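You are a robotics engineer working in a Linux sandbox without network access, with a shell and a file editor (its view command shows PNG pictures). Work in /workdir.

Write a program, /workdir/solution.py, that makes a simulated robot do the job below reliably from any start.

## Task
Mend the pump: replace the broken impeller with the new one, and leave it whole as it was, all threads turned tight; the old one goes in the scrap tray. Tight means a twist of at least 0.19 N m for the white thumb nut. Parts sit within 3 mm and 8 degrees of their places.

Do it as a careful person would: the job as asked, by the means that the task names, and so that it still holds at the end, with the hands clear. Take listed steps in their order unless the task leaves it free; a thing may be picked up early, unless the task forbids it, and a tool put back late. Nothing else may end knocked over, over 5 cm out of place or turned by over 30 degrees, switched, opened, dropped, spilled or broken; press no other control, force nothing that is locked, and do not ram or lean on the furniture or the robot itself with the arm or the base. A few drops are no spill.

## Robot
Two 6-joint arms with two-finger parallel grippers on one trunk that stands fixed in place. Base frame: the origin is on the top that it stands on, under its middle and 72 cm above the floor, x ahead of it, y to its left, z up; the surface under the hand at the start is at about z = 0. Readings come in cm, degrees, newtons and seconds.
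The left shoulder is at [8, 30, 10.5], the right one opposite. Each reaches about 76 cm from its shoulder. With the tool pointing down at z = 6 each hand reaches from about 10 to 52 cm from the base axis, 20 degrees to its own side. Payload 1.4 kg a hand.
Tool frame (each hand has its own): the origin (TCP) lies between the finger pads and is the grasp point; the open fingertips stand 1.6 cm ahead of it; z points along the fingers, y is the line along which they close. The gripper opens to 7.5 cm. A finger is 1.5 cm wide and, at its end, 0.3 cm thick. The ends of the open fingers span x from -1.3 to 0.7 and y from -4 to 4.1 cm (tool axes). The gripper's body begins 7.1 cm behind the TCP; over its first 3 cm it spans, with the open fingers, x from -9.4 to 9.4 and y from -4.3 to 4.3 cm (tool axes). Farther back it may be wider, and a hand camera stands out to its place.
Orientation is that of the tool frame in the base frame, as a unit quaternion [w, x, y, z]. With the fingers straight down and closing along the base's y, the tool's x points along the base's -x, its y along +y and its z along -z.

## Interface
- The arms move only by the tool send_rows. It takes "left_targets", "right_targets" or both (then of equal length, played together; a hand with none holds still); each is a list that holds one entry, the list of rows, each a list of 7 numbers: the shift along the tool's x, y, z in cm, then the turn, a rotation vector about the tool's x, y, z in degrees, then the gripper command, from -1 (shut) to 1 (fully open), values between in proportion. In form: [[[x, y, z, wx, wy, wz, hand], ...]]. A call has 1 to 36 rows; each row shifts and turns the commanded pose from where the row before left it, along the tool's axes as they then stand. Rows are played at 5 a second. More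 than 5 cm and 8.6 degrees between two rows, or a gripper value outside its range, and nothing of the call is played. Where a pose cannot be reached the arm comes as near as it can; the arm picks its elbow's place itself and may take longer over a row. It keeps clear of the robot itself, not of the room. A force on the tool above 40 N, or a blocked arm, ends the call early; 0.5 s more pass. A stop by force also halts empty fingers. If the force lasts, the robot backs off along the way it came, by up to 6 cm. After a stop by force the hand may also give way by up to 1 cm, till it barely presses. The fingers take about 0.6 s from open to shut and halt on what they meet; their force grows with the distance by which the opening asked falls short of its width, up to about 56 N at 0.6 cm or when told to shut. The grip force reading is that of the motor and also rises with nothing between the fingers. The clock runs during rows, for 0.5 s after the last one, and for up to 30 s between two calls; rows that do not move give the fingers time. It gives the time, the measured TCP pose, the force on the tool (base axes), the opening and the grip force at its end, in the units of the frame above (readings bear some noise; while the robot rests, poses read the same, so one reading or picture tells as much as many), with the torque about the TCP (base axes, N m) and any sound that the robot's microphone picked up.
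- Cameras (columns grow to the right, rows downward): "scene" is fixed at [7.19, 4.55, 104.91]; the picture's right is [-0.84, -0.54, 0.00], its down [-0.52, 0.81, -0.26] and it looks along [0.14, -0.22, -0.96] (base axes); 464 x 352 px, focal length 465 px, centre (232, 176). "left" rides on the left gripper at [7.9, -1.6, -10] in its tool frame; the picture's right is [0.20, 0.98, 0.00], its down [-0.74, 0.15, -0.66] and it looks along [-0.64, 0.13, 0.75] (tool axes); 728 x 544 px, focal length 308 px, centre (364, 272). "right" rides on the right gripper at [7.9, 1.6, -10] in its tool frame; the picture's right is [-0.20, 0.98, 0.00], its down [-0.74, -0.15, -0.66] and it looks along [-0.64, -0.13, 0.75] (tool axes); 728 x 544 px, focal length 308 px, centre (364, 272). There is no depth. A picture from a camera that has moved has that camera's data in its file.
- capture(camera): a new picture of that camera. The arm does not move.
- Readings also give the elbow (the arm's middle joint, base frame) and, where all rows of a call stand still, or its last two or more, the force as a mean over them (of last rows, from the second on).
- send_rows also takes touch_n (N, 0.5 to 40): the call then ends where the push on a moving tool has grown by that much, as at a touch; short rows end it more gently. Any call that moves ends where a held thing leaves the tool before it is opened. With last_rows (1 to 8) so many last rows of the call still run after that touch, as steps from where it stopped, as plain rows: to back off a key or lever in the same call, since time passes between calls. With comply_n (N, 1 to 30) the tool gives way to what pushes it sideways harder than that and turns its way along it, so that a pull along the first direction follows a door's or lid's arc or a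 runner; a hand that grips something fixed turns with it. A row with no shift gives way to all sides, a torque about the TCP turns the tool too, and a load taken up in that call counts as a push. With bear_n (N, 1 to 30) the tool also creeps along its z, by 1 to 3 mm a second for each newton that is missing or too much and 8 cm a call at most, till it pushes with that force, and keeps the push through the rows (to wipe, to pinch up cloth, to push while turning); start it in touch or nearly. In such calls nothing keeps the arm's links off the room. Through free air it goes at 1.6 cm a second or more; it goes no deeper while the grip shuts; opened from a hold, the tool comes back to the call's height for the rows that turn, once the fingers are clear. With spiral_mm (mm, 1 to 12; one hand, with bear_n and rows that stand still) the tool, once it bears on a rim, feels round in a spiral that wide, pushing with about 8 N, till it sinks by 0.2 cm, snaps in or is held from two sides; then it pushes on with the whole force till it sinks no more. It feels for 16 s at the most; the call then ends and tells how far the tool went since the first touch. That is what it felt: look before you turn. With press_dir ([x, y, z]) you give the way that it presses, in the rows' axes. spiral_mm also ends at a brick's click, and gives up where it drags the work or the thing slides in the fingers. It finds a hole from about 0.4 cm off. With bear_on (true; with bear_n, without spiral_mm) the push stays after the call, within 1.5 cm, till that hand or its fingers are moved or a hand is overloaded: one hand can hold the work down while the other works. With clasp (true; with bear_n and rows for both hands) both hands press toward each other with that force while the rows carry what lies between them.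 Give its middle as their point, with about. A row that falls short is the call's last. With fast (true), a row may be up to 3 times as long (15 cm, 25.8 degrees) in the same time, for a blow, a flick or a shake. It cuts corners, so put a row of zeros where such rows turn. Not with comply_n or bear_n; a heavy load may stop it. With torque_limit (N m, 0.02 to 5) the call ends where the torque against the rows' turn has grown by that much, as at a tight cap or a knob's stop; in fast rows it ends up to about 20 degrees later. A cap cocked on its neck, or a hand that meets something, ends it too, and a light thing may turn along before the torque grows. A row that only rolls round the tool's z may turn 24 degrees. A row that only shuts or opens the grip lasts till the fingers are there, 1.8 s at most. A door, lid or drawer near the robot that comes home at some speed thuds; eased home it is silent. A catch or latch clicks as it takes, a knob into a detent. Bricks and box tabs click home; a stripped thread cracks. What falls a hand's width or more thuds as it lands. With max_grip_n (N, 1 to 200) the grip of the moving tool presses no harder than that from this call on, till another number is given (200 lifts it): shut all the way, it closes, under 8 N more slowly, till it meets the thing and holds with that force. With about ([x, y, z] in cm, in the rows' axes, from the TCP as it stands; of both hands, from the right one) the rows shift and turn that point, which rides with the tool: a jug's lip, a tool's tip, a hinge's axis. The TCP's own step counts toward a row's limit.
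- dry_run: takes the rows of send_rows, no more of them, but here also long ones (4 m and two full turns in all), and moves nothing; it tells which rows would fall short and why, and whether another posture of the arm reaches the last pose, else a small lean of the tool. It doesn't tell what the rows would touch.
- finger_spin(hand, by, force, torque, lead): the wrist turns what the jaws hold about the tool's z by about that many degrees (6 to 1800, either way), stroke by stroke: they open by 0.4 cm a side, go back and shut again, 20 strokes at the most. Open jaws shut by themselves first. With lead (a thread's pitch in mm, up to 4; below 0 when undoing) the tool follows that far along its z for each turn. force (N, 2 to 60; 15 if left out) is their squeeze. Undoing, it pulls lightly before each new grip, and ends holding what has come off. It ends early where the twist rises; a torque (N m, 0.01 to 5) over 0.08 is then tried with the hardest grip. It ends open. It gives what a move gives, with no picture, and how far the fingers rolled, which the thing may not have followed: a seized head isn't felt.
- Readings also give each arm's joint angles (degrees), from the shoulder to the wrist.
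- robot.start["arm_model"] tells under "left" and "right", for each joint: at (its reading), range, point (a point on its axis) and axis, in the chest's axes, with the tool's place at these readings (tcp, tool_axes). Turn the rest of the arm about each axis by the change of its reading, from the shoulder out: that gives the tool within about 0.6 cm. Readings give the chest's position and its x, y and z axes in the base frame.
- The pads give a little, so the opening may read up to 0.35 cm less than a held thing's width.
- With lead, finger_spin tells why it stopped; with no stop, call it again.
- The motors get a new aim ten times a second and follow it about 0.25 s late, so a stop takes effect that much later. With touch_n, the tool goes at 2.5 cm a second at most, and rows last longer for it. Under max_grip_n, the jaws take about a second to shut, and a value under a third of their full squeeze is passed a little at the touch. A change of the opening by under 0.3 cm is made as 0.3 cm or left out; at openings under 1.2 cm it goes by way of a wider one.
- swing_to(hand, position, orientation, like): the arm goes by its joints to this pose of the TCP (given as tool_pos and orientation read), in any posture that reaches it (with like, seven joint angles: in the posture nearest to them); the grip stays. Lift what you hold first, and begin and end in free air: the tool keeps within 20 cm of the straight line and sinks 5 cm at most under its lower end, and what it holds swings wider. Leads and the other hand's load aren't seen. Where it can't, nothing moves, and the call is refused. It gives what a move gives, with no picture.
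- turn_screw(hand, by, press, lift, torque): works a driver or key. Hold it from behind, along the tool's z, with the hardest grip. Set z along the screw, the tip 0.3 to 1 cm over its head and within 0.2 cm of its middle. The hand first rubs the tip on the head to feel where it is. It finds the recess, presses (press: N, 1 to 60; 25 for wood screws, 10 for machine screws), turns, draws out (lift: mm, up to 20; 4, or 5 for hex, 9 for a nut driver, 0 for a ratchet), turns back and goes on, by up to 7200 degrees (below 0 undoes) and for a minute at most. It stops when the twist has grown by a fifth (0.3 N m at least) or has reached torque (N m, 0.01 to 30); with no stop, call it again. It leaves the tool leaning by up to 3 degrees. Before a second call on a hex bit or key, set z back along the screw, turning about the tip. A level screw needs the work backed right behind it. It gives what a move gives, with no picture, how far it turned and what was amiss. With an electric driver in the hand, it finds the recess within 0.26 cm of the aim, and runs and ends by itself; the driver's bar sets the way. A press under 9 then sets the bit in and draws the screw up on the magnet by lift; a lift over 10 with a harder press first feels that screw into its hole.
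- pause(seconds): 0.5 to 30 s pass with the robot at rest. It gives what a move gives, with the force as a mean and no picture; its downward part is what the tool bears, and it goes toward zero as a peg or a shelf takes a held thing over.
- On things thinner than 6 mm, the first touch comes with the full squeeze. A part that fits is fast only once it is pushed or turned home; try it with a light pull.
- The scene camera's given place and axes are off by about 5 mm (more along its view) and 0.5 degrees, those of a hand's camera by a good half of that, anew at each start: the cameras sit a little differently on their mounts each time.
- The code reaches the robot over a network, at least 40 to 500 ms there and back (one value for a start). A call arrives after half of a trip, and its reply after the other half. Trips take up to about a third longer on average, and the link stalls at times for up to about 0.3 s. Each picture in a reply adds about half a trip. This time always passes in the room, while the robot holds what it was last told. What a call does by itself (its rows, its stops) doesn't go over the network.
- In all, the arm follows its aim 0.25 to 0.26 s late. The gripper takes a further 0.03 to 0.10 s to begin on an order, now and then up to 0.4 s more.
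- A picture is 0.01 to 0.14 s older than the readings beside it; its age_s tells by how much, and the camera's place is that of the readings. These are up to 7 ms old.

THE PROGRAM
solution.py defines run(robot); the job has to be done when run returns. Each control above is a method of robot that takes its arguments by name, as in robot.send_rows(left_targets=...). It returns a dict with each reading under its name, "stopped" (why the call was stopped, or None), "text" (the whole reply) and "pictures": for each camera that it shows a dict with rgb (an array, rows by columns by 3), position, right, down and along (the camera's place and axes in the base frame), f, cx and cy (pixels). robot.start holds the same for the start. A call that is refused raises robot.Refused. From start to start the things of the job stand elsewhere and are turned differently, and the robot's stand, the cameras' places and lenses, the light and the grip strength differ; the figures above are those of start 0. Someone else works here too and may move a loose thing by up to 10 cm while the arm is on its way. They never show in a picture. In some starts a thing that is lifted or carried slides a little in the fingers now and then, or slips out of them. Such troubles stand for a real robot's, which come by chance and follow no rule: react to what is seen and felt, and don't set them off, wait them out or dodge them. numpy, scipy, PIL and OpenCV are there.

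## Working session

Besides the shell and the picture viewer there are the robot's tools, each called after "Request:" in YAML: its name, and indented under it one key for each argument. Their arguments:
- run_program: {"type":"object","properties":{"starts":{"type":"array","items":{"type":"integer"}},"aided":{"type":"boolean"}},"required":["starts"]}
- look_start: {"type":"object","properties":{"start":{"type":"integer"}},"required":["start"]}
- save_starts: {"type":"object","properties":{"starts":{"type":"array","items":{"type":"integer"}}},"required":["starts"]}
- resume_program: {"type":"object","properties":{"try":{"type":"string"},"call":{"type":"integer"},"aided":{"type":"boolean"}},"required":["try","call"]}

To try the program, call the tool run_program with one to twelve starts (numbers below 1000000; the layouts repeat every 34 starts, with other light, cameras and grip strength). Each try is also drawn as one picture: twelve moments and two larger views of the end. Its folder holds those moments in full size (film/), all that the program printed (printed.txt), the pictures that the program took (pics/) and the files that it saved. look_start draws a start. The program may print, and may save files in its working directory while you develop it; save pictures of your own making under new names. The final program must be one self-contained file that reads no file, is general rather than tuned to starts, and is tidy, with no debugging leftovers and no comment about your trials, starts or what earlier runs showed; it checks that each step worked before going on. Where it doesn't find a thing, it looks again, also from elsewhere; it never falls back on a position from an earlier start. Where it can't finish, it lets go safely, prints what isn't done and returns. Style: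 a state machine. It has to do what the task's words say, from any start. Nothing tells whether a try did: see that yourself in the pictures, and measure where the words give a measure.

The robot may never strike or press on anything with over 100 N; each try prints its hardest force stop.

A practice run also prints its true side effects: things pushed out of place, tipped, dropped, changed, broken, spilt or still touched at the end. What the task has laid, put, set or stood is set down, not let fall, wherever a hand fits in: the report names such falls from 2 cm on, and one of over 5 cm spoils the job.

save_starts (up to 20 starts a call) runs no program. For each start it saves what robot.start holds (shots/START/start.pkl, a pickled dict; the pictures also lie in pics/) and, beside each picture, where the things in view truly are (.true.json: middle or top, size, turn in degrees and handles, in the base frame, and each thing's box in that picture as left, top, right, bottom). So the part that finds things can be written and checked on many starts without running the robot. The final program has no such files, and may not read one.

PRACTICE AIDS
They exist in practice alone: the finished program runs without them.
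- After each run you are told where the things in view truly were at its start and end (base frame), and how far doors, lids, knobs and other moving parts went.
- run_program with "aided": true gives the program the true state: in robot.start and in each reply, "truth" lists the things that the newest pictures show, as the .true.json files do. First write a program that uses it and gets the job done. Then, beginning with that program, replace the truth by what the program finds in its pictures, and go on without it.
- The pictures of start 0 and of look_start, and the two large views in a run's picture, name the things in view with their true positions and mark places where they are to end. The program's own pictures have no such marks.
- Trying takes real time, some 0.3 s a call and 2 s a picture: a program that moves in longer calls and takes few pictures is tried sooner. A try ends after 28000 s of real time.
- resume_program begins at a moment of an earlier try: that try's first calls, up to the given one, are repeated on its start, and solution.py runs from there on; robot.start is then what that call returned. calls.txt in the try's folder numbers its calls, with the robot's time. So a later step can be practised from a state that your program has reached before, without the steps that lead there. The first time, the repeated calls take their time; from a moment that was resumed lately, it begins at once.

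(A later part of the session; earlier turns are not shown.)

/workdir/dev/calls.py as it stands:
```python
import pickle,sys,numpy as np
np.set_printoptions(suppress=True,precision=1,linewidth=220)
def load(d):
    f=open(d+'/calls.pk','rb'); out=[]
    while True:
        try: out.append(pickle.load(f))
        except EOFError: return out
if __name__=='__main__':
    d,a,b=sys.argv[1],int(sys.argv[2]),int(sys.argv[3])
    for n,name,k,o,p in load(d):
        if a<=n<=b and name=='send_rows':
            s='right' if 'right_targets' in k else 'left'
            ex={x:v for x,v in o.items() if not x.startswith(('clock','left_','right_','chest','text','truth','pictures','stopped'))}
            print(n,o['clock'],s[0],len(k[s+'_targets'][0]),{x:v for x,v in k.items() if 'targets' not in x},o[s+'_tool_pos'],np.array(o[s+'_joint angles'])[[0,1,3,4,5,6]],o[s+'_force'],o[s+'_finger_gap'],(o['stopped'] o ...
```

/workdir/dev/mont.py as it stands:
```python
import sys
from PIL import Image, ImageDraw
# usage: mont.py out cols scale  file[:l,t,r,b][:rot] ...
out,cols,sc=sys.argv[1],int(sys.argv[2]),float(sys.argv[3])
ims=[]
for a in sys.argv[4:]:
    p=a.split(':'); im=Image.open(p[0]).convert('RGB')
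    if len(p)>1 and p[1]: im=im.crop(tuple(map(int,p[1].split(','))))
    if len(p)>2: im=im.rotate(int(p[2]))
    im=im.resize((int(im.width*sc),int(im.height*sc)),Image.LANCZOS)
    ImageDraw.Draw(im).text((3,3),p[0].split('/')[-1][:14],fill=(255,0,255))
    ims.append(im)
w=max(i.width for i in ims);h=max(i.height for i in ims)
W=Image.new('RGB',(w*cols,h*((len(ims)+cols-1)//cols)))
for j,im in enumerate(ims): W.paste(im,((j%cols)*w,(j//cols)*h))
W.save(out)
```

```bash
cd /workdir; for s in 1042; do grep -n "== \|did not" runs/034_start$s/log.txt | tail -30; done; n=$(grep -n "did not get" runs/034_start1042/log.txt | head -1 | cut -d: -f1); sed -n "$((n-32)),$((n+22))p" runs/034_start1042/log.txt | cut -c1-220
```

```text
152:== fit_new_impeller #209 t=601.1
177:== fit_cap #238 t=650.7
200:== fit_cover #267 t=697.7
225:== screw_on_nut #298 t=753.2
249:screw_on_nut: the fingers did not get thumb nut 1
250:== back_off #331 t=827.5
251:== put_in_order #333 t=831.5
256:== screw_on_nut #337 t=836.8
260:screw_on_nut: the fingers did not get thumb nut 1
261:== back_off #346 t=855.1
262:== put_in_order #348 t=859.2
267:== screw_on_nut #352 t=864.5
271:screw_on_nut: the fingers did not get thumb nut 1
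272:== back_off #361 t=882.7
273:== put_in_order #363 t=886.8
278:== screw_on_nut #367 t=892.1
281:screw_on_nut: the fingers did not get thumb nut 1
282:== back_off #373 t=907.4
283:== put_in_order #375 t=911.4
288:== screw_on_nut #379 t=916.8
294:screw_on_nut: the fingers did not get thumb nut 1
295:== back_off #390 t=943.9
296:== put_in_order #392 t=948.0
301:== screw_on_nut #396 t=953.5
304:screw_on_nut: the fingers did not get thumb nut 1
305:== back_off #402 t=968.7
306:== put_in_order #404 t=972.7
311:== screw_on_nut #408 t=978.3
314:screw_on_nut: the fingers did not get thumb nut 1
315:== give_up #414 t=993.8
  #294 sunk (array([ 0.1 ,  0.13,  1.11,  0.6 ,  0.01, -0.55]), array([1.9, 1.4, 0.8]))
  #295 t=748.3 press (18.62 -2.90 8.89 | 0.8 0.0 65.7) lag=[ 0.25  0.05 -0.2 ] F=[ 0.2  1.5 12.3] Tz=0.04 gap=3.4   | 
  #295 height -0.11
  #296 t=750.5 press (18.64 -2.90 8.90 | 0.9 -0.0 65.7) lag=[ 0.24  0.04 -0.31] F=[-1.3 -1.6  7.1] Tz=0.07 gap=3.4   | 
  #296 height -0.1
  #298 see pump 0.85 n=226 (18.71 -2.89 0.04 | 0.0 -0.0 -58.2) | 
  #298 see seated 0.85 n=189 (18.71 -2.89 7.94 | 0.1 0.0 -58.2) | 
  #298 proud [-0.    0.   -0.    0.03  0.09  0.04]
== screw_on_nut #298 t=753.2
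  #301 see thumb nut 1 0.98 n=60 (32.42 -9.95 -0.01 | 0.0 0.0 36.7) | 
  #303 see thumb nut 1 0.95 n=60 (32.42 -9.91 -0.00 | 0.0 0.0 36.7) | 
  #305 t=765.5 shut (32.41 -9.96 0.43 | -0.1 -0.2 46.9) lag=[-0.11 -0.15 -0.16] F=[1.9 0.9 4.5] Tz=-0.02 gap=2.33   | 
  #308 see load 0.62 n=39 (23.30 0.22 13.57 | 1.0 -0.7 61.1) | 
  #308   firm (0.46, 0.52, array([-0.01,  0.11, -0.07, -0.01,  0.01,  0.  ]))
  #308 see pump 0.82 n=172 (18.60 -2.89 0.03 | 0.1 0.0 -58.3) | 
  #317 see load 0.72 n=39 (23.32 -0.15 10.04 | -0.0 -0.4 108.8) | 
  #317   firm (0.58, 0.62, array([-0.07,  0.03, -0.05, -0.  , -0.  , -0.  ]))
  #317 see pump 0.84 n=183 (18.50 -2.91 0.01 | -0.1 0.3 -58.1) | 
  #317 lined (array([-0.17, -0.15,  1.53, -0.33,  0.15, -0.62]), 784.5)
  #320 see load 0.74 n=39 (23.32 -0.13 9.53 | 0.0 -0.4 108.5) | 
  #320   firm (0.59, 0.62, array([-0.07,  0.03, -0.04, -0.  ,  0.  , -0.  ]))
  #320 see pump 0.86 n=175 (18.52 -2.91 0.05 | -0.2 0.2 -58.1) | 
  #320 lined (array([-0.16, -0.14,  0.98, -0.4 ,  0.09, -0.92]), 788.2)
  #322 sunk (array([-0.1 , -0.04,  0.75, -0.64, -0.1 , -1.49]), array([1.2, 1.6, 9.5]))
  #323 t=794.0 press (23.28 -0.14 9.78 | 0.4 -0.5 118.0) lag=[ 0.12 -0.   -0.19] F=[-1.5 -4.4  1.6] Tz=0.06 gap=2.33   | 
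  #323 height 0.76
  #324 t=811.3 press (23.47 -0.09 9.72 | -1.5 -0.8 116.4) lag=[-0.01  0.01 -0.3 ] F=[-1.4 -5.5  8.9] Tz=-0.02 gap=2.33  {'the right tool went since the first touch': [0.09, 0.12, 0.02]} | 
  #324 height 0.69
  #325 t=814.5 started (22.94 0.06 9.63 | -1.2 1.0 -0.7) lag=[ 0.49 -0.19 -0.36] F=[-1.4 -3.6  9.2] Tz=0.06 gap=2.33   | 
  #326 t=816.5 pull (23.08 0.02 9.75 | -1.5 1.1 -1.9) lag=[ 0.44 -0.16  0.32] F=[-2.3 -6.1 -7.9] Tz=0.05 gap=2.33   | 
  #329 see pump 0.67 n=221 (18.53 -3.13 -0.13 | -0.3 0.5 -57.3) | 
  #331 t=827.5 stroke (23.08 0.12 10.28 | 0.0 -0.2 -37.9) lag=[ 0.18 -0.4  -1.  ] F=[-0.9 -3.2 23.9] Tz=0.07 gap=0.0   | 
screw_on_nut: the fingers did not get thumb nut 1
== back_off #331 t=827.5
== put_in_order #333 t=831.5
  #336 see pump 0.68 n=200 (18.67 -2.88 0.10 | 0.3 0.3 -57.2) | 
  #337 see pump 0.69 n=200 (18.68 -2.87 0.09 | 0.3 0.2 -57.2) | 
  #337 see seated 0.95 n=60 (23.24 0.03 9.09 | 0.1 -0.1 -57.2) | 
  #337 proud [-0.03  0.    0.49  0.09  0.03 -0.  ]
== screw_on_nut #337 t=836.8
  #340 see pump 0.69 n=200 (18.63 -2.93 0.09 | 0.1 0.2 -56.6) | 
  #344 see pump 0.68 n=217 (18.63 -2.99 -0.05 | 0.0 0.4 -57.2) | 
  #346 t=855.1 stroke (23.96 -0.46 10.39 | -1.9 -2.5 -37.8) lag=[-0.63  0.29 -1.02] F=[-0.2 -4.5 21.6] Tz=0.04 gap=0.0   | 
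screw_on_nut: the fingers did not get thumb nut 1
== back_off #346 t=855.1
== put_in_order #348 t=859.2
  #351 see pump 0.71 n=197 (18.59 -2.85 0.08 | 0.2 0.2 -57.0) | 
  #352 see pump 0.68 n=197 (18.60 -2.85 0.08 | 0.2 0.2 -57.0) | 
  #352 see seated 0.93 n=60 (23.15 0.09 9.06 | -0.1 -0.1 -57.0) | 
  #352 proud [-0.03 -0.    0.47  0.06 -0.14 -0.  ]
== screw_on_nut #352 t=864.5
  #355 see pump 0.66 n=203 (18.57 -2.82 0.09 | 0.2 0.1 -57.0) | 
  #359 see pump 0.74 n=220 (18.58 -2.96 -0.08 | -0.0 0.3 -57.1) | 
  #361 t=882.7 stroke (22.99 -0.04 10.30 | -0.8 -0.2 -37.7) lag=[ 0.28 -0.08 -0.97] F=[-2.4 -3.  22. ] Tz=0.07 gap=0.0   | 
screw_on_nut: the fingers did not get thumb nut 1
```

```bash
cd /workdir; python3 dev/calls.py runs/034_start1042 324 347 | cut -c1-230; ls runs/034_start1042 | grep -E "v3(29|36|40|44)"; ls runs/034_start1042/pics | tail -30 | tr '\n' ' '
```

```text
324 811.3 r 5 {'bear_n': 8, 'press_dir': [0.337, 0.039, 0.941], 'spiral_mm': 6} [21.96, 0.72, 11.88] [ 61.6  10.5  93.6  63.7  76.1 -53.6] [-1.4, -5.5, 8.9] 2.33  {"right joints allow a turn about the tool's z of": [180.0, -60.0],
325 814.5 r 12 {'fast': True} [20.92, 1.26, 11.77] [ 62.8  11.6  92.6  66.3 100.   63.2] [-1.4, -3.6, 9.2] 2.33  {"right joints allow a turn about the tool's z of": [50.0, -190.0]}
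326 816.5 r 6 {} [21.07, 1.24, 11.88] [ 62.6  12.   91.7  67.2 100.2  64.3] [-2.3, -6.1, -7.9] 2.33  {"right joints allow a turn about the tool's z of": [50.0, -190.0]}
327 817.4 r 1 {} [21.05, 1.22, 11.82] [ 62.7  11.9  92.   67.  100.2  64.3] [0.4, 1.9, 6.7] 2.33  {"right joints allow a turn about the tool's z of": [50.0, -190.0]}
328 821.4 r 15 {'fast': True} [22.22, 2.11, 12.56] [ 61.9  13.7  88.2  73.6  72.5 -97.4] [-1.0, 0.6, 21.5] 3.93  {"right joints allow a turn about the tool's z of": [230.0, -10.0]}
330 823.5 r 2 {'fast': True} [21.85, 0.91, 12.36] [ 61.7  13.4  88.8  75.9  73.  -97.5] [-2.4, -1.7, 24.5] 0.0  {"right joints allow a turn about the tool's z of": [230.0, -10.0]}
331 827.5 r 16 {'torque_limit': 0.25, 'fast': True} [21.1, 1.5, 12.35] [ 63.1  13.5  88.6  76.4 101.9 101.9] [-0.9, -3.2, 23.9] 0.0  {"right joints allow a turn about the tool's z of": [10.0, -230.0]}
332 828.6 r 1 {} [21.33, 1.84, 12.38] [ 63.1  13.7  88.4  75.8 102.1 102.9] [-0.4, -3.6, 23.2] 1.49  {"right joints allow a turn about the tool's z of": [10.0, -230.0]}
333 831.5 r 11 {'touch_n': 15} [21.56, 2.87, 15.58] [ 63.7  15.8  78.5  82.7 102.4 103.2] [-1.5, -4.6, -2.1] 1.49  {"right joints allow a turn about the tool's z of": [10.0, -80.0]}
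334 832.9 r 1 {} [21.56, 2.8, 15.53] [ 63.7  15.7  78.7  82.7 102.4 103.2] [0.3, 0.7, -0.6] 7.5  {"right joints allow a turn about the tool's z of": [10.0, -80.0]}
335 836.8 r 16 {'fast': True} [21.59, 1.38, 15.6] [62.3  8.8 87.9 63.6 88.   2.8] [2.0, 3.0, 1.6] 7.5  {"right joints allow a turn about the tool's z of": [120.0, -120.0]}
338 839.9 r 1 {} [21.48, 1.46, 15.56] [62.5  8.8 88.  63.5 88.1  2.8] [2.0, 3.7, 1.4] 3.99  {"right joints allow a turn about the tool's z of": [120.0, -120.0]}
339 842.4 r 9 {'fast': True} [21.61, 1.58, 14.59] [62.4  9.1 89.8 61.4 88.1  2.8] [2.3, 3.1, 1.3] 3.99  {"right joints allow a turn about the tool's z of": [120.0, -120.0]}
341 845.4 r 8 {'fast': True} [22.28, 2.01, 12.86] [ 61.9  14.5  86.3  75.6  72.9 -97.3] [0.6, 0.9, 1.4] 3.99  {"right joints allow a turn about the tool's z of": [220.0, -10.0]}
342 846.8 r 3 {} [22.26, 1.92, 12.52] [ 61.8  13.7  88.1  74.   72.9 -97.5] [-0.2, 0.2, 22.8] 3.99  {"right joints allow a turn about the tool's z of": [220.0, -10.0]}
343 849.2 r 8 {'fast': True} [22.24, 1.83, 12.54] [ 61.8  13.9  87.8  74.5  72.9 -97.5] [-1.1, -0.5, 20.7] 3.99  {"right joints allow a turn about the tool's z of": [230.0, -10.0]}
345 851.1 r 2 {'fast': True} [22.04, 1.11, 12.41] [ 61.7  13.8  88.2  75.9  73.2 -97.4] [-1.8, -1.1, 21.9] 0.0  {"right joints allow a turn about the tool's z of": [230.0, -10.0]}
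346 855.1 r 16 {'torque_limit': 0.25, 'fast': True} [21.92, 0.97, 12.37] [ 62.9  14.   88.   77.2 104.8 101.8] [-0.2, -4.5, 21.6] 0.0  {"right joints allow a turn about the tool's z of": [10.0, -230.0]}
347 856.3 r 1 {} [22.07, 1.24, 12.37] [ 62.9  13.9  88.2  76.5 104.7 102.6] [1.9, -1.8, 23.3] 1.49  {"right joints allow a turn about the tool's z of": [10.0, -230.0]}
v329_pump.pkl
v329_pump.png
v336_pump.pkl
v336_pump.png
v340_pump.pkl
v340_pump.png
v344_pump.pkl
v344_pump.png
405_right.json 405_right.png 409_right.json 409_right.png 416_right.json 416_right.png 417_right.json 417_right.png 420_right.json 420_right.png 429_right.json 429_right.png 430_right.json 430_right.png 433_right.json 433_right.png 440_right.json 440_right.png 446_right.json 446_right.png 447_right.json 447_right.png 451_right.json 451_right.png 459_right.json 459_right.png 460_right.json 460_right.png 463_right.json 463_right.png 
```

```bash
cd /workdir; cat src/f1_mover.py | sed -n 1,263p
```

```text
# ---------------------------------------------------------------- getting about

class Mover:
    """An arm at the bench: it finds its way between the things there, and keeps the pump in sight."""

    ROLLS = (0, 20, -20, 40, -40, 60, -60, 80, -80, 100, -100)

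    def __init__(self, arm, bench):
        self.arm, self.bench = arm, bench
        self.load = None
        self.other = None  # the other arm, which is parked while this one works
        self.folded = tilt_of(arm.read @ FLIP) > 45
        self.parked = False
        self.waiting = np.zeros((0, 4))  # the spheres that this arm takes up while the other one works

    @property
    def grip(self):
        """The upright frame between the fingertips."""
        return self.arm.tool @ inv(LEANING)

    @property
    def hang(self):
        """How far the load hangs under the fingertips."""
        return max(self.load.hold, -self.load.lowest(LEANING @ self.load.held)) if self.load else 0.0

    def outward(self, spot):
        return bearing(np.asarray(spot)[:2] - self.arm.base)

    # ---- reach

    def room(self, tool, obstacle, closely=False):
        """How far the arm stays from the shelf, and from an obstacle, at a tool pose; below 0 if it cannot be there."""
        arm, bench = self.arm, self.bench
        joints = arm.attains(tool, 4) if bench.headroom(tool, closely) > (0.7 if closely else 1.0) else None
        if joints is None:
            return -9.0
        body = arm.body(joints)
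        return min(bench.shelf_room(body), apart(body, obstacle))

    def is_free(self, tool, closely=False):
        return self.room(tool, self.other.waiting, closely) > 2.2

    def can_reach(self, spot, heights, yaw, lean=15):
        return all(self.is_free(gripping(*spot[:2], z, yaw, lean)) for z in heights)

    def best_yaw(self, spot, heights, rolls=ROLLS):
        yaws = (self.outward(spot) + roll for roll in rolls)
        return next((yaw for yaw in yaws if self.can_reach(spot, heights, yaw)), None)

    def heights_at(self, spot, part):
        """The least and greatest height of the fingertips as they take or leave a part at this spot."""
        return self.bench.floor(spot) + part.hold, self.bench.passing_height(spot) + part.hold

    def reaches(self, spot, part):
        return self.best_yaw(spot, self.heights_at(spot, part)) is not None

    # ---- moving

    def check_grip(self):
        """Notice if the load is lost."""
        if self.load and self.arm.gap < self.load.narrowest - 0.7:
            log("dropped", self.arm)
            part, self.load = self.load, None
            part.place = levelled(self.arm.tool @ part.held, 0)
            part.lost = part.fallen = True
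            raise Trouble(f"the {part.name} slipped out of the fingers")

    def move(self, *steps, **options):
        """Play the steps; gives why it stopped, or None."""
        self.parked = False
        stop = self.arm.go(*steps, **options)
        self.check_grip()
        return stop

    def glide(self, *steps, **options):
        """Play steps that should meet nothing. What stops the left forearm is the shelf, nearer than was thought."""
        stop = self.move(*steps, **options)
        if stop:
            if "forearm" in stop and self.arm.side == "left":
                self.bench.shelf = self.bench.shelf - (1, 1.5, 0)
            raise Trouble(f"the {self.arm.side} arm was stopped: {stop}")

    def route(self, ends, pull, sway, lateness):
        """Tool poses round the arm's foot, from one end (radius, bearing, roll, height) to the other.

        Midway they are drawn in by pull and swung forward by sway; the wrist rolls early or late.
        """
        change = ends[1] - ends[0]
        length = np.hypot(abs(change[0]) + 2 * pull, np.radians(abs(change[1]) + 2 * sway) * ends[0][0])
        path = []
        for t in np.linspace(0, 1, int(max(length / 2.5, abs(change[1] + change[2]) / 12)) + 2):
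            radius, out, roll, z = ends[0] + change * (t, t, t ** lateness, t)
            out -= np.clip(out, -sway, sway) * np.sin(np.pi * t)
            spot = self.arm.base + polar(radius - pull * np.sin(np.pi * t), out)
            path.append(gripping(*spot, max(z, self.bench.passing_height(spot) + self.hang), out + roll))
        return path

    def route_end(self, tool):
        """Where a route (radius, bearing, roll, height) ends over a tool pose, or as near to that as the arm can be."""
        grip = tool @ inv(LEANING)
        radius, out = norm(grip[:2, 3] - self.arm.base), self.outward(grip[:3, 3])
        rolls = wrap(yaw_of(grip) - out) * np.linspace(1, 0, 7)
        for reach in np.linspace(radius, 30, 7):
            spot = self.arm.base + polar(reach, out)
            yaw = self.best_yaw(spot, [self.bench.passing_height(spot) + self.hang], rolls)
            if yaw is not None:
                return np.array([reach, out, yaw - out, grip[2, 3]])
        return np.array([radius, out, rolls[0], grip[2, 3]])

    def best_route(self, target):
        """The plainest route over a tool pose that is free, or else the one that is most nearly so."""
        ends, routes = [self.route_end(self.arm.tool), self.route_end(target)], []
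        for sway, lateness, pull in product((0, 20), (1, 0.5, 2), (0, 4, 8)):
            route = self.route(ends, pull, sway, lateness)
            routes.append((sum(not self.is_free(tool) for tool in route[1:-1]), route))
            if not routes[-1][0]:
                break
        return min(routes, key=lambda option: option[0])[1]

    def travel(self, target, rest=4):
        """Go up, across and down again to a tool pose."""
        path = self.best_route(target)
        self.glide(path[0], 1, *path[1:], 1, target, rest, shift=3.0, turn=14)
        self.arm.trim()
        if norm((self.arm.tool - target)[:3, 3]) > 2.5:
            raise Trouble(f"the {self.arm.side} arm was held up on its way")

    @property
    def widest(self):
        """The farthest bearing to which the raised arm may swing out."""
        arm, bench = self.arm, self.bench
        for azimuth in range(30, -60, -5):
            ray = [(*(arm.base + polar(r, -azimuth * arm.mirror)), 37, 6) for r in range(0, 40, 2)]
            if bench.shelf is None or bench.shelf_room(np.array(ray)) > 3:
                break
        return -azimuth * arm.mirror

    def high_pose(self, inward=0, radius=17.0):
        """A pose with the hand high, turned in by this angle from the widest bearing."""
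        yaw = np.clip(self.widest + inward * self.arm.mirror, -60, 60)
        return pointing_down(*(self.arm.base + polar(radius, yaw)), 15.0, yaw)

    def folded_pose(self, azimuth):
        """The arm folded as far as its readings allow, so that it passes under the shelf."""
        read = gripping(*(self.arm.base + polar(25.5, azimuth)), 11.2, azimuth, 56)
        return self.arm.correction(self.arm.solve(read)) @ read

    @property
    def rest_azimuth(self):
        """How far the folded arm swings out: not far under the shelf, where other things stand."""
        aside = self.bench.shelf[1] + 7 - self.arm.base[1] if self.arm.side == "left" else 99
        return -self.arm.mirror * float(np.degrees(np.arcsin(np.clip(aside / 25, 0, 0.5))))

    def curve(self, start, end):
        """Tool poses from one to another, round the arm's foot; the arm swings early and stretches late."""
        first, last = (upright(*self.arm.base, 0, self.outward(tool[:3, 3])) for tool in (start, end))
        near = inv(first) @ start
        change, swing = offset(near, inv(last) @ end), yaw_of(last) - yaw_of(first)
        return [first @ upright(0, 0, 0, t * swing) @ near @ pose(t * t * change[:3], t * t * change[3:])
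                for t in np.linspace(0, 1, int(abs(swing) / 7 + norm(change[:3]) / 4) + 2)[1:]]

    def swing_folded(self, azimuth):
        folded = self.folded_pose(self.outward(self.arm.tool[:3, 3]))
        self.folded = True
        self.glide(folded, *self.curve(folded, self.folded_pose(azimuth)), 2)
        self.arm.trim()

    def unfold(self):
        if self.folded:
            self.swing_folded(self.widest)
            self.glide(self.high_pose(), 2)
            self.folded = False

    def stand_by(self, inward=0, radius=17.0):
        """Take the hand to a high pose."""
        self.unfold()
        here, tool = self.arm.tool, self.high_pose(inward, radius)
        if self.arm.sightings:
            self.travel(tool)
        else:
            self.glide(shifted(here, (0, 0, max(14.5 - here[2, 3], 0))), 1, tool, 4)

    def park(self):
        """Fold the arm, and swing it out of the other one's way."""
        if not self.parked:
            if not self.folded:
                self.stand_by()
            self.swing_folded(self.rest_azimuth)
            self.parked = True

    # ---- looking

    def check_camera(self):
        for inward, radius in ((0, 24), (15, 27), (30, 24), (45, 27)):
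            if not self.arm.checked:
                self.arm.go(7.5)
                self.stand_by(inward, radius)
                self.arm.find_fingers()
        if not self.arm.checked:
            raise Trouble(f"the {self.arm.side} camera does not make out its fingers")

    def loaded(self, shape, view):
        """The pump's outline with the load in front of it."""
        if self.load:
            shape.join(self.load.outline, inv(self.bench.pump) @ view.tool @ self.load.held, edges=False)
        return shape

    def calibrate(self):
        """Learn the arm's errors, and the pump's place, from three views of the pump."""
        arm, bench = self.arm, self.bench
        arm.sightings = []
        for rolls in ((0, 20, -20, 40, -40), (-70, -50, -30), (70, 50, 30)):
            yaw = self.best_yaw(bench.pump[:2, 3], [14], rolls)
            if yaw is None:
                continue
            self.travel(gripping(*bench.pump[:2, 3], 14, yaw), 6)
            view = arm.look()
            shape = self.loaded(bench.pump_outline(), view)
            fit = view.locate(shape, bench.pump, 0.75)
            log("first", view, fit)
            if fit.score > 0.6:
                bench.pump = levelled(arm.learn(view, shape, fit.place, 0, anchored=True), 9)
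        if not arm.sightings:
            raise Moved(f"the {arm.side} camera does not find the pump")

    def see_pump(self, view=None, learn=False):
        """Update the pump's pose from a picture."""
        view, bench = view or self.arm.look(), self.bench
        shape = self.loaded(bench.pump_outline(), view)
        fit = view.locate(shape, bench.pump, 0.62)
        log("pump", view, fit)
        if fit.score < 0.52:
            raise Moved("the pump is not where it was")
        place = self.arm.learn(view, shape, fit.place, 0) if learn and fit.score > 0.7 else fit.place
        bench.pump = levelled(place, 9)

    def see_load(self, view):
        """Update how the load sits in the fingers; whether that is still much as it was gripped."""
        part = self.load
        prior = view.tool @ part.gripped
        slides = [(0, 0, z, *(view.tool[:3, 1] * angle)) for z in np.arange(part.hold - part.height, 0.5, 0.3)
                  for angle in range(-30, 31, 5)]
        depths = view.depths(apply(prior, part.outline.middle), np.linspace(-0.5, 0.5, 5))
        firm = view.find(part.outline, prior, (0.4, 0.4, 0.4, 0.3, 0.3, 1), 10, depths)
        loose = view.find(part.outline, prior, (1, 1, 1, 8, 8, 8), 16, slides, 12)
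        fit = loose if loose.support > firm.support + 0.08 else firm
        change = displacement(prior, fit.place, part.outline.middle)
        slid = fit is loose and (norm(change[:3]) > 0.8 or norm(change[3:5]) > max(4, 11 / part.outline.size))
        log("load", view, fit)
        log("slid" if slid else "  firm", (round(firm.support, 2), round(loose.support, 2), change))
        if fit.score > 0.4:
            sight = apply(fit.place, part.outline.middle) - view.eye
            part.held = inv(view.tool) @ shifted(fit.place, sight / sight[2] * part.misjudged)
        return fit.score > 0.4 and not slid

    def check_load(self):
        """Take a picture in which the load has to sit as it was gripped."""
        view = self.arm.look()
        if not self.see_load(view):
            raise Trouble(f"the {self.load.name} has slid in the fingers")
        return view
```

```bash
cd /workdir; python3 dev/mont.py /tmp/a.png 2 1.0 runs/034_start1042/v329_pump.png runs/034_start1042/v344_pump.png runs/034_start1042/v340_pump.png runs/034_start1042/v317_pump.png; cat src/c_shapes.py | sed -n 1,101p
```

```text
# ---------------------------------------------------------------- the shapes of the things
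# Each part has its origin under its middle. The pump's origin is on the table, under its shaft.

STUDS = [polar(5.4, angle) for angle in (90, 210, 330)]
OUTLET = [(0, y, 1.1, 5.3, 7.6) for y in (-5, -6.4)]  # as upright cylinders: x, y, radius, low, high
RIM, COVER_SEAT, NUT_SEAT, CAP_SEAT, IMPELLER_SEAT = 7.82, 7.9, 8.5, 9.5, 6.5

FINGER_EDGES = [  # of the open right hand, as its camera sees them; the left is its mirror image
    ((0.69, -5.59, -4.08), (0.68, -4.44, -1.36), 21), ((0.60, -4.28, -0.19), (0.62, -3.99, 1.29), 6),
    ((0.46, -4.05, 1.70), (0.59, -3.78, 1.44), 3), ((0.41, -3.74, 1.49), (-0.11, -3.73, 1.45), 3),
    ((-0.60, -3.71, 1.30), (-4.04, -3.92, -2.33), 26), ((-4.76, 3.97, -3.11), (-0.72, 3.76, 1.37), 34),
    ((-0.30, 3.82, 1.65), (0.34, 3.83, 1.63), 3), ((0.59, 3.92, 1.42), (0.54, 4.06, 1.65), 3),
    ((0.54, 4.11, 1.21), (0.55, 4.37, -0.27), 6), ((0.57, 4.62, -1.42), (0.56, 6.04, -4.82), 29)]


def finger_outline(mirror):
    shape = Outline()
    for a, b, count in FINGER_EDGES:
        shape.line(np.multiply(a, (1, mirror, 1)), np.multiply(b, (1, mirror, 1)), count)
    return shape


def finger_points(gap):
    """Points on the fingers at this opening, in the tool's axes."""
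    layers = ((1.6, 0.35), (0.5, 0.6), (-0.7, 0.9), (-2, 1.3), (-3.5, 1.9), (-5.5, 2.4))
    return np.array([(x, side * (gap / 2 + y), z) for z, thick in layers
                     for x in np.linspace(max(0.95 * z - 2.1, -6), 0.6, 4) for y in (0, thick) for side in (-1, 1)])


def hand_points():
    """Points on the outside of the hand, its camera and its wrist, in the tool's axes."""
    body = [(x, y, -7.1) for x in np.linspace(-9.4, 3, 7) for y in np.linspace(-4.5, 4.5, 5)]
    camera = [(x, y, z) for x, z in ((6, -8), (9.5, -8.4), (11, -10.5), (8, -13)) for y in (-3.7, -1.2, 1.2, 3.7)]
    wrist = [(-9, y, -14) for y in (-4, 0, 4)]
    return np.array(body + camera + wrist, float)


HAND = hand_points()


def nut_outline():
    shape = Outline(1.0, (0, 1.5)).ring((0, 0, 1.5), 1.26, 30).ring((0, 0, 1.5), 0.29, 10)  # top and hole
    shape.ring((0, 0, 0.48), 1.26, 26).pillar(0, 0, 1.27, 0.5, 1.45, 3)  # grip
    return shape.ring((0, 0, 0), 0.65, 16).ring((0, 0, 0), 0.29, 10).pillar(0, 0, 0.65, 0.04, 0.45, 2)  # neck


def cap_outline():
    shape = Outline(0.75, (0,)).ring((0, 0, 1.5), 0.67, 24).ring((0, 0, 0.02), 0.85, 28).ring((0, 0, 0.02), 0.3, 12)
    return shape.pillar(0, 0, 0.84, 0.06, 1.25, 7).solid(0, 0, 0.62, 1.2, 1.46)


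def impeller_outline(vanes):
    shape = Outline(1.5).ring((0, 0, 0.3), 2.9, 60).solid(0, 0, 0.85, 0, 1.4)  # disc
    shape.ring((0, 0, 3), 0.89, 20).ring((0, 0, 3), 0.42, 10).pillar(0, 0, 0.89, 1.4, 2.9, 6)  # hub
    vane = Outline()
    for y in (-0.13, 0.13):
        vane.line((1.0, y, 1.13), (2.8, y, 1.05), 6)
    for place in turned(vanes):
        shape.join(vane, place)
    return shape


def cover_outline(all_round=False):
    shape = Outline(1.5).ring((0, 0, 4.18), 1.73, 30).ring((0, 0, 4.18), 1.37, 30)  # spout
    third = Outline().solid(4.6, 0, 0.9, 0.04, 0.5).solid(5.5, 0, 0.9, 0.04, 0.5)
    for z in (0.58, 0) if all_round else (0.58,):  # rim and lug
        third.ring((0, 0, z), 4.1, 20, (15, 105)).ring((5.4, 0, z), 0.365, 8).line((6.3, -0.91, z), (6.3, 0.91, z), 5)
        for y in (-0.91, 0.91):
            third.line((4.1, y, z), (6.3, y, z), 8)
    for place in turned(map(bearing, STUDS)):
        shape.join(third, place)
    if all_round:
        shape.pillar(0, 0, 1.72, 0.7, 4.1, 20).ring((0, 0, 0), 1.37, 20)
    return shape.solid(0, 0, 4.04, 0.04, 0.55).solid(0, 0, 1.68, 0.04, 4.12)


def body_outline(uncovered):
    shape = Outline(8.0).box(-8.4, 8.4, -6.67, 6.67, 0.75, 0.5)  # base plate
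    third = Outline().solid(5.3, 0, 0.95, 6.6, 7.75)
    if uncovered:  # the housing's rim, its lugs and their studs
        z = RIM
        shape.ring((0, 0, z), 3.5, 54)
        third.ring((0, 0, z), 4.06, 14, (19, 101)).pillar(5.4, 0, 0.3, 8.0, 8.9, 3)
        for way in (-1, 1):
            third.line((4, 1.15 * way, z), (5.78, 0.87 * way, z), 7)
            third.line((5.78, 0.87 * way, z), (6.27, 0.38 * way, z), 2)
        third.line((6.27, -0.38, z), (6.27, 0.38, z), 2)
    for place in turned(map(bearing, STUDS)):
        shape.join(third, place)
    return shape.solid(0, 0, 3.95, 5, 7.75).solid(4.5, 0, 3.2, 0, 5).solid(0, 0, 0.4, 7, 10.3)


def leaflet_outline():
    """The leaflet stands on its lower edge, along y, and leans away along x."""
    sheet = Outline().line((0, -21, 0), (0, 21, 0), 70).line((29.7, -21, 0), (29.7, 21, 0), 20)
    for y in (-21, 21):
        sheet.line((0, y, 0), (29.7, y, 0), 24)
    sheet.box(1.5, 11.8, -19.7, -6.9, 0, 0.6)  # a dark panel printed on it
    return Outline().join(sheet, pose((0, 0, 0.2), (0, -62, 0)))
```

View /tmp/a.png

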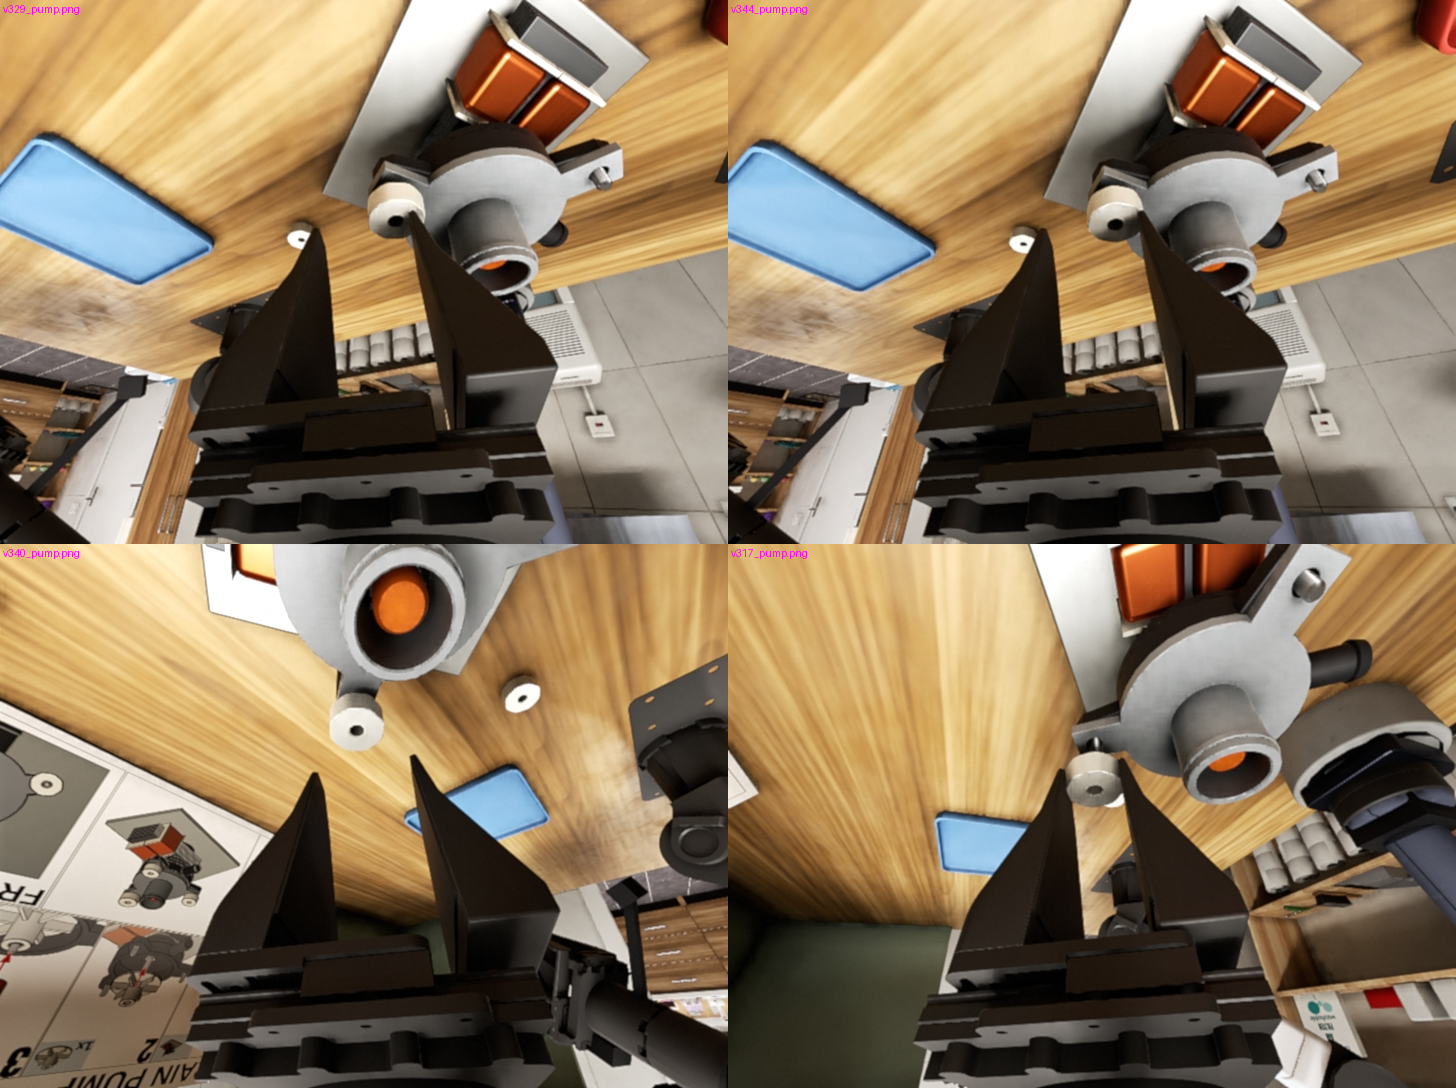

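```bash
cd /workdir; cat dev/t66.py | head -40; cat dev/calls.py; cat dev/hook.py | head -120
```

```text
import sys,glob,re,io,contextlib,pickle
from lib import *
import lib
lib.KEEP[0]=False
class U(pickle.Unpickler):
    def find_class(s,m,n):
        if m=='sol' and n=='_spy': return lambda:None
        return globals()[n] if m=='sol' else super().find_class(m,n)
def job_at(d,n):
    fs=sorted(f for f in glob.glob(d+'/state_*') if int(f.split('_')[2])<n)
    job,_=U(open(fs[-1],'rb')).load(); B=Bench()
    for p,q in zip(job.bench.parts,B.parts):
        for k,v in vars(q).items():
            if k in ('tilts','warmth','outline','leeway','all_round','rim') or not hasattr(p,k): setattr(p,k,v)
    import types
    for w in job.workers: w.arm.robot=types.SimpleNamespace(start=pickle.load(open('shots/7/start.pkl','rb')))
    return job
if __name__=='__main__':
  for f,src,k,spot in [('runs/030_start428/v189_thumb_nut_3.pkl','runs/029_start428',2,(35.9,-31))]+[(f,'runs/029_start423',4,(33,-28)) for f in sorted(glob.glob('runs/029_start423/v2[45]*_search.pkl'))]:
    v,d=loadv(f); job=job_at(src,174 if k==2 else 243); p=job.bench.parts[k]
    o=io.StringIO()
    with contextlib.redirect_stdout(o): fit=job.main.make_out(v,p,[np.array([*spot,0])] if k==2 else [s for s in grid((10,50),(-50,10),4) if v.shows(s[None])[0]],6 if k==2 else 4,p.tilts)
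    print(f[5:],fit and (round(fit.score,2),round(tilt_of(fit.place)),apply(fit.place,p.outline.middle)),re.findall(r'warmth (.*)',o.getvalue()))
import pickle,sys,numpy as np
np.set_printoptions(suppress=True,precision=1,linewidth=220)
def load(d):
    f=open(d+'/calls.pk','rb'); out=[]
    while True:
        try: out.append(pickle.load(f))
        except EOFError: return out
if __name__=='__main__':
    d,a,b=sys.argv[1],int(sys.argv[2]),int(sys.argv[3])
    for n,name,k,o,p in load(d):
        if a<=n<=b and name=='send_rows':
            s='right' if 'right_targets' in k else 'left'
            ex={x:v for x,v in o.items() if not x.startswith(('clock','left_','right_','chest','text','truth','pictures','stopped'))}
            print(n,o['clock'],s[0],len(k[s+'_targets'][0]),{x:v for x,v in k.items() if 'targets' not in x},o[s+'_tool_pos'],np.array(o[s+'_joint angles'])[[0,1,3,4,5,6]],o[s+'_force'],o[s+'_finger_gap'],(o['stopped'] or '')[:60],str(ex)[:200] if ex else '')
import pickle as _pk
np.set_printoptions(suppress=True,precision=2,linewidth=220)
def f6(T): return '(%.2f %.2f %.2f | %.1f %.1f %.1f)'%(*T[:3,3],*(np.degrees([np.arctan2(-T[1,2],abs(T[2,2])),np.arctan2(T[0,2],abs(T[2,2]))])),yaw_of(T if T[2,2]>0 else T@FLIP))
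_STD=('clock','left_','right_','chest','text','truth','pictures','stopped',"right joints","left joints")
def st(a,tag=''):
    r=a.reply; ex={k:v for k,v in r.items() if not k.startswith(_STD)}
    print(f"{tag} t={r['clock']} #{_N[0]} tool={f6(a.tool)} F={a.force} Tq={a.torque} gap={a.gap} gf={r[a.side+'_finger_force']} J={a.joints[[3,5]]} stop={r['stopped']} {ex or ''}")
_N=[0]; _LOG=[]
class Spy:
    def __init__(s,r): s._r=r; s.start=r.start; s.Refused=r.Refused; s.truth=r.start.get('truth')
    def __getattr__(s,n):
        f=getattr(s._r,n)
        def g(**k):
            _N[0]+=1; o=f(**k)
            _pk.dump((_N[0],n,k,{a:b for a,b in o.items() if a not in('pictures','text')},{c:{a:b for a,b in p.items() if a!='rgb'} for c,p in o.get('pictures',{}).items()}),open('calls.pk','ab'))
            if o.get('truth'): s.truth=o['truth']
            return o
        return g
def tr(robot,*names):
    print('   truth:','; '.join(f"{t['name']} {t['centre']} y{t['yaw']} t{t.get('tilt')}" for t in robot.truth if 'centre' in t and any(n in t['name'] for n in names)))
def draw(v,items,sc=2):
    im=cv2.resize(v.rgb,None,fx=sc,fy=sc,interpolation=cv2.INTER_CUBIC)
    for o,T in items:
        _,u,n=v.trace(o,T)
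        for p in u: cv2.circle(im,(int(round((p[0]+.5)*sc-.5)),int(round((p[1]+.5)*sc-.5))),1,(255,0,255),-1)
    return im
def keep(v,tag,**k):
    _pk.dump(dict(picture=dict(rgb=v.rgb,f=v.f,cx=v.centre[0]+.5,cy=v.centre[1]+.5),camera=v.camera,tool=v.tool,gap=v.gap,**k),open(f'v{_N[0]:03d}_{tag}.pkl','wb'))
    cv2.imwrite(f'v{_N[0]:03d}_{tag}.png',v.rgb[...,::-1])
def loadv(f):
    d=_pk.load(open(f,'rb')); return View(d['picture'],d['camera'],d['tool'],d['gap']),d
def save(n,im): cv2.imwrite(n,im[...,::-1])
_SPY=[None]
def _spy(): return _SPY[0]
Spy.__reduce_ex__=lambda s,p:(_spy,())
def tshort(names=None,near=None):
    T=_SPY[0].truth or []
    return ' '.join(f"{t['name'].split()[-1] if 'impeller' not in t['name'] else t['name'][:3]}{t['centre']}y{t['yaw']:.0f}t{t.get('tilt')}".replace(', ',',') for t in T if 'centre' in t and 'leaflet' not in t['name'] and (near is None or norm(np.array(t['centre'][:2])-near[:2])<3.0))
KEEP=[True]
def log(tag,x=None,fit=None,shape=None):
    if isinstance(x,View):
        print(f"  #{_N[0]} see {tag} {fit.score:.2f} n={fit.count} {f6(fit.place)} | {tshort(near=fit.place[:3,3])}" if fit else f"  #{_N[0]} pic {tag}")
        if KEEP[0]: keep(x,tag.replace(' ','_'),P=fit.place if fit else None)
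    elif isinstance(x,Arm):
        r=x.reply; G=x.tool@inv(LEANING); C=x.aim@inv(LEANING)
        ex={k:v for k,v in r.items() if not k.startswith(_STD)}
        print(f"  #{_N[0]} t={r['clock']} {tag} {f6(G)} lag={C[:3,3]-G[:3,3]} F={x.force} Tz={x.torque[2]} gap={x.gap} {(r['stopped'] or '')[:70]} {ex or ''} | {tshort(near=G[:3,3])}")
    elif isinstance(x,Exception):
        if not isinstance(x,Trouble):
            import traceback; print('BUG',traceback.format_exc())
    elif type(x).__name__=='Job':
        print(f"== {x.state.__name__} #{_N[0]} t={x.main.arm.reply['clock']}"); checkpoint(x,x.state.__name__,False)
    else: print(f"  #{_N[0]} {tag}",'' if x is None else x)
def checkpoint(obj,tag,say=True):
    import sys,types
    m=sys.modules['sol']=types.ModuleType('sol')
    for n,o in list(globals().items()):
        if isinstance(o,(type,types.FunctionType)) and o.__module__ in('<run_path>','sol'): o.__module__='sol'; setattr(m,n,o)
    _pk.dump((obj,_N[0]),open(f'state_{_N[0]:03d}_{tag}.pk','wb'))
def restore(robot,blob):
    import base64,zlib,io
    class U(_pk.Unpickler):
        def find_class(s,m,n): return globals()[{'Worker':'Fitter'}.get(n,n)] if m=='sol' else super().find_class(m,n)
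    obj,_N[0]=U(io.BytesIO(zlib.decompress(base64.b64decode(blob)))).load(); return obj
def upgrade(job):
    for w in job.workers: w.arm.robot.start['pictures'].setdefault(w.arm.side,next(iter(w.arm.robot.start['pictures'].values()),None))
    for w in job.workers:
        a=w.arm
        if not hasattr(a,'datum'):
            ahead=pointing_down(*(a.base+(34,0)),11.4,0); a.datum=a.influence(a.solve(ahead),ahead[:3,3])*np.c_[[1,1,0,0,0,0]]
        if 'folded' not in vars(w): w.folded=w.parked
        if not hasattr(a,'checked'):
            a.checked=a.mount is not None; a.mount=a.given_mount if a.mount is None else a.mount
            w.waiting=a.body(a.solve(w.folded_pose(w.rest_azimuth)))
    return job
```

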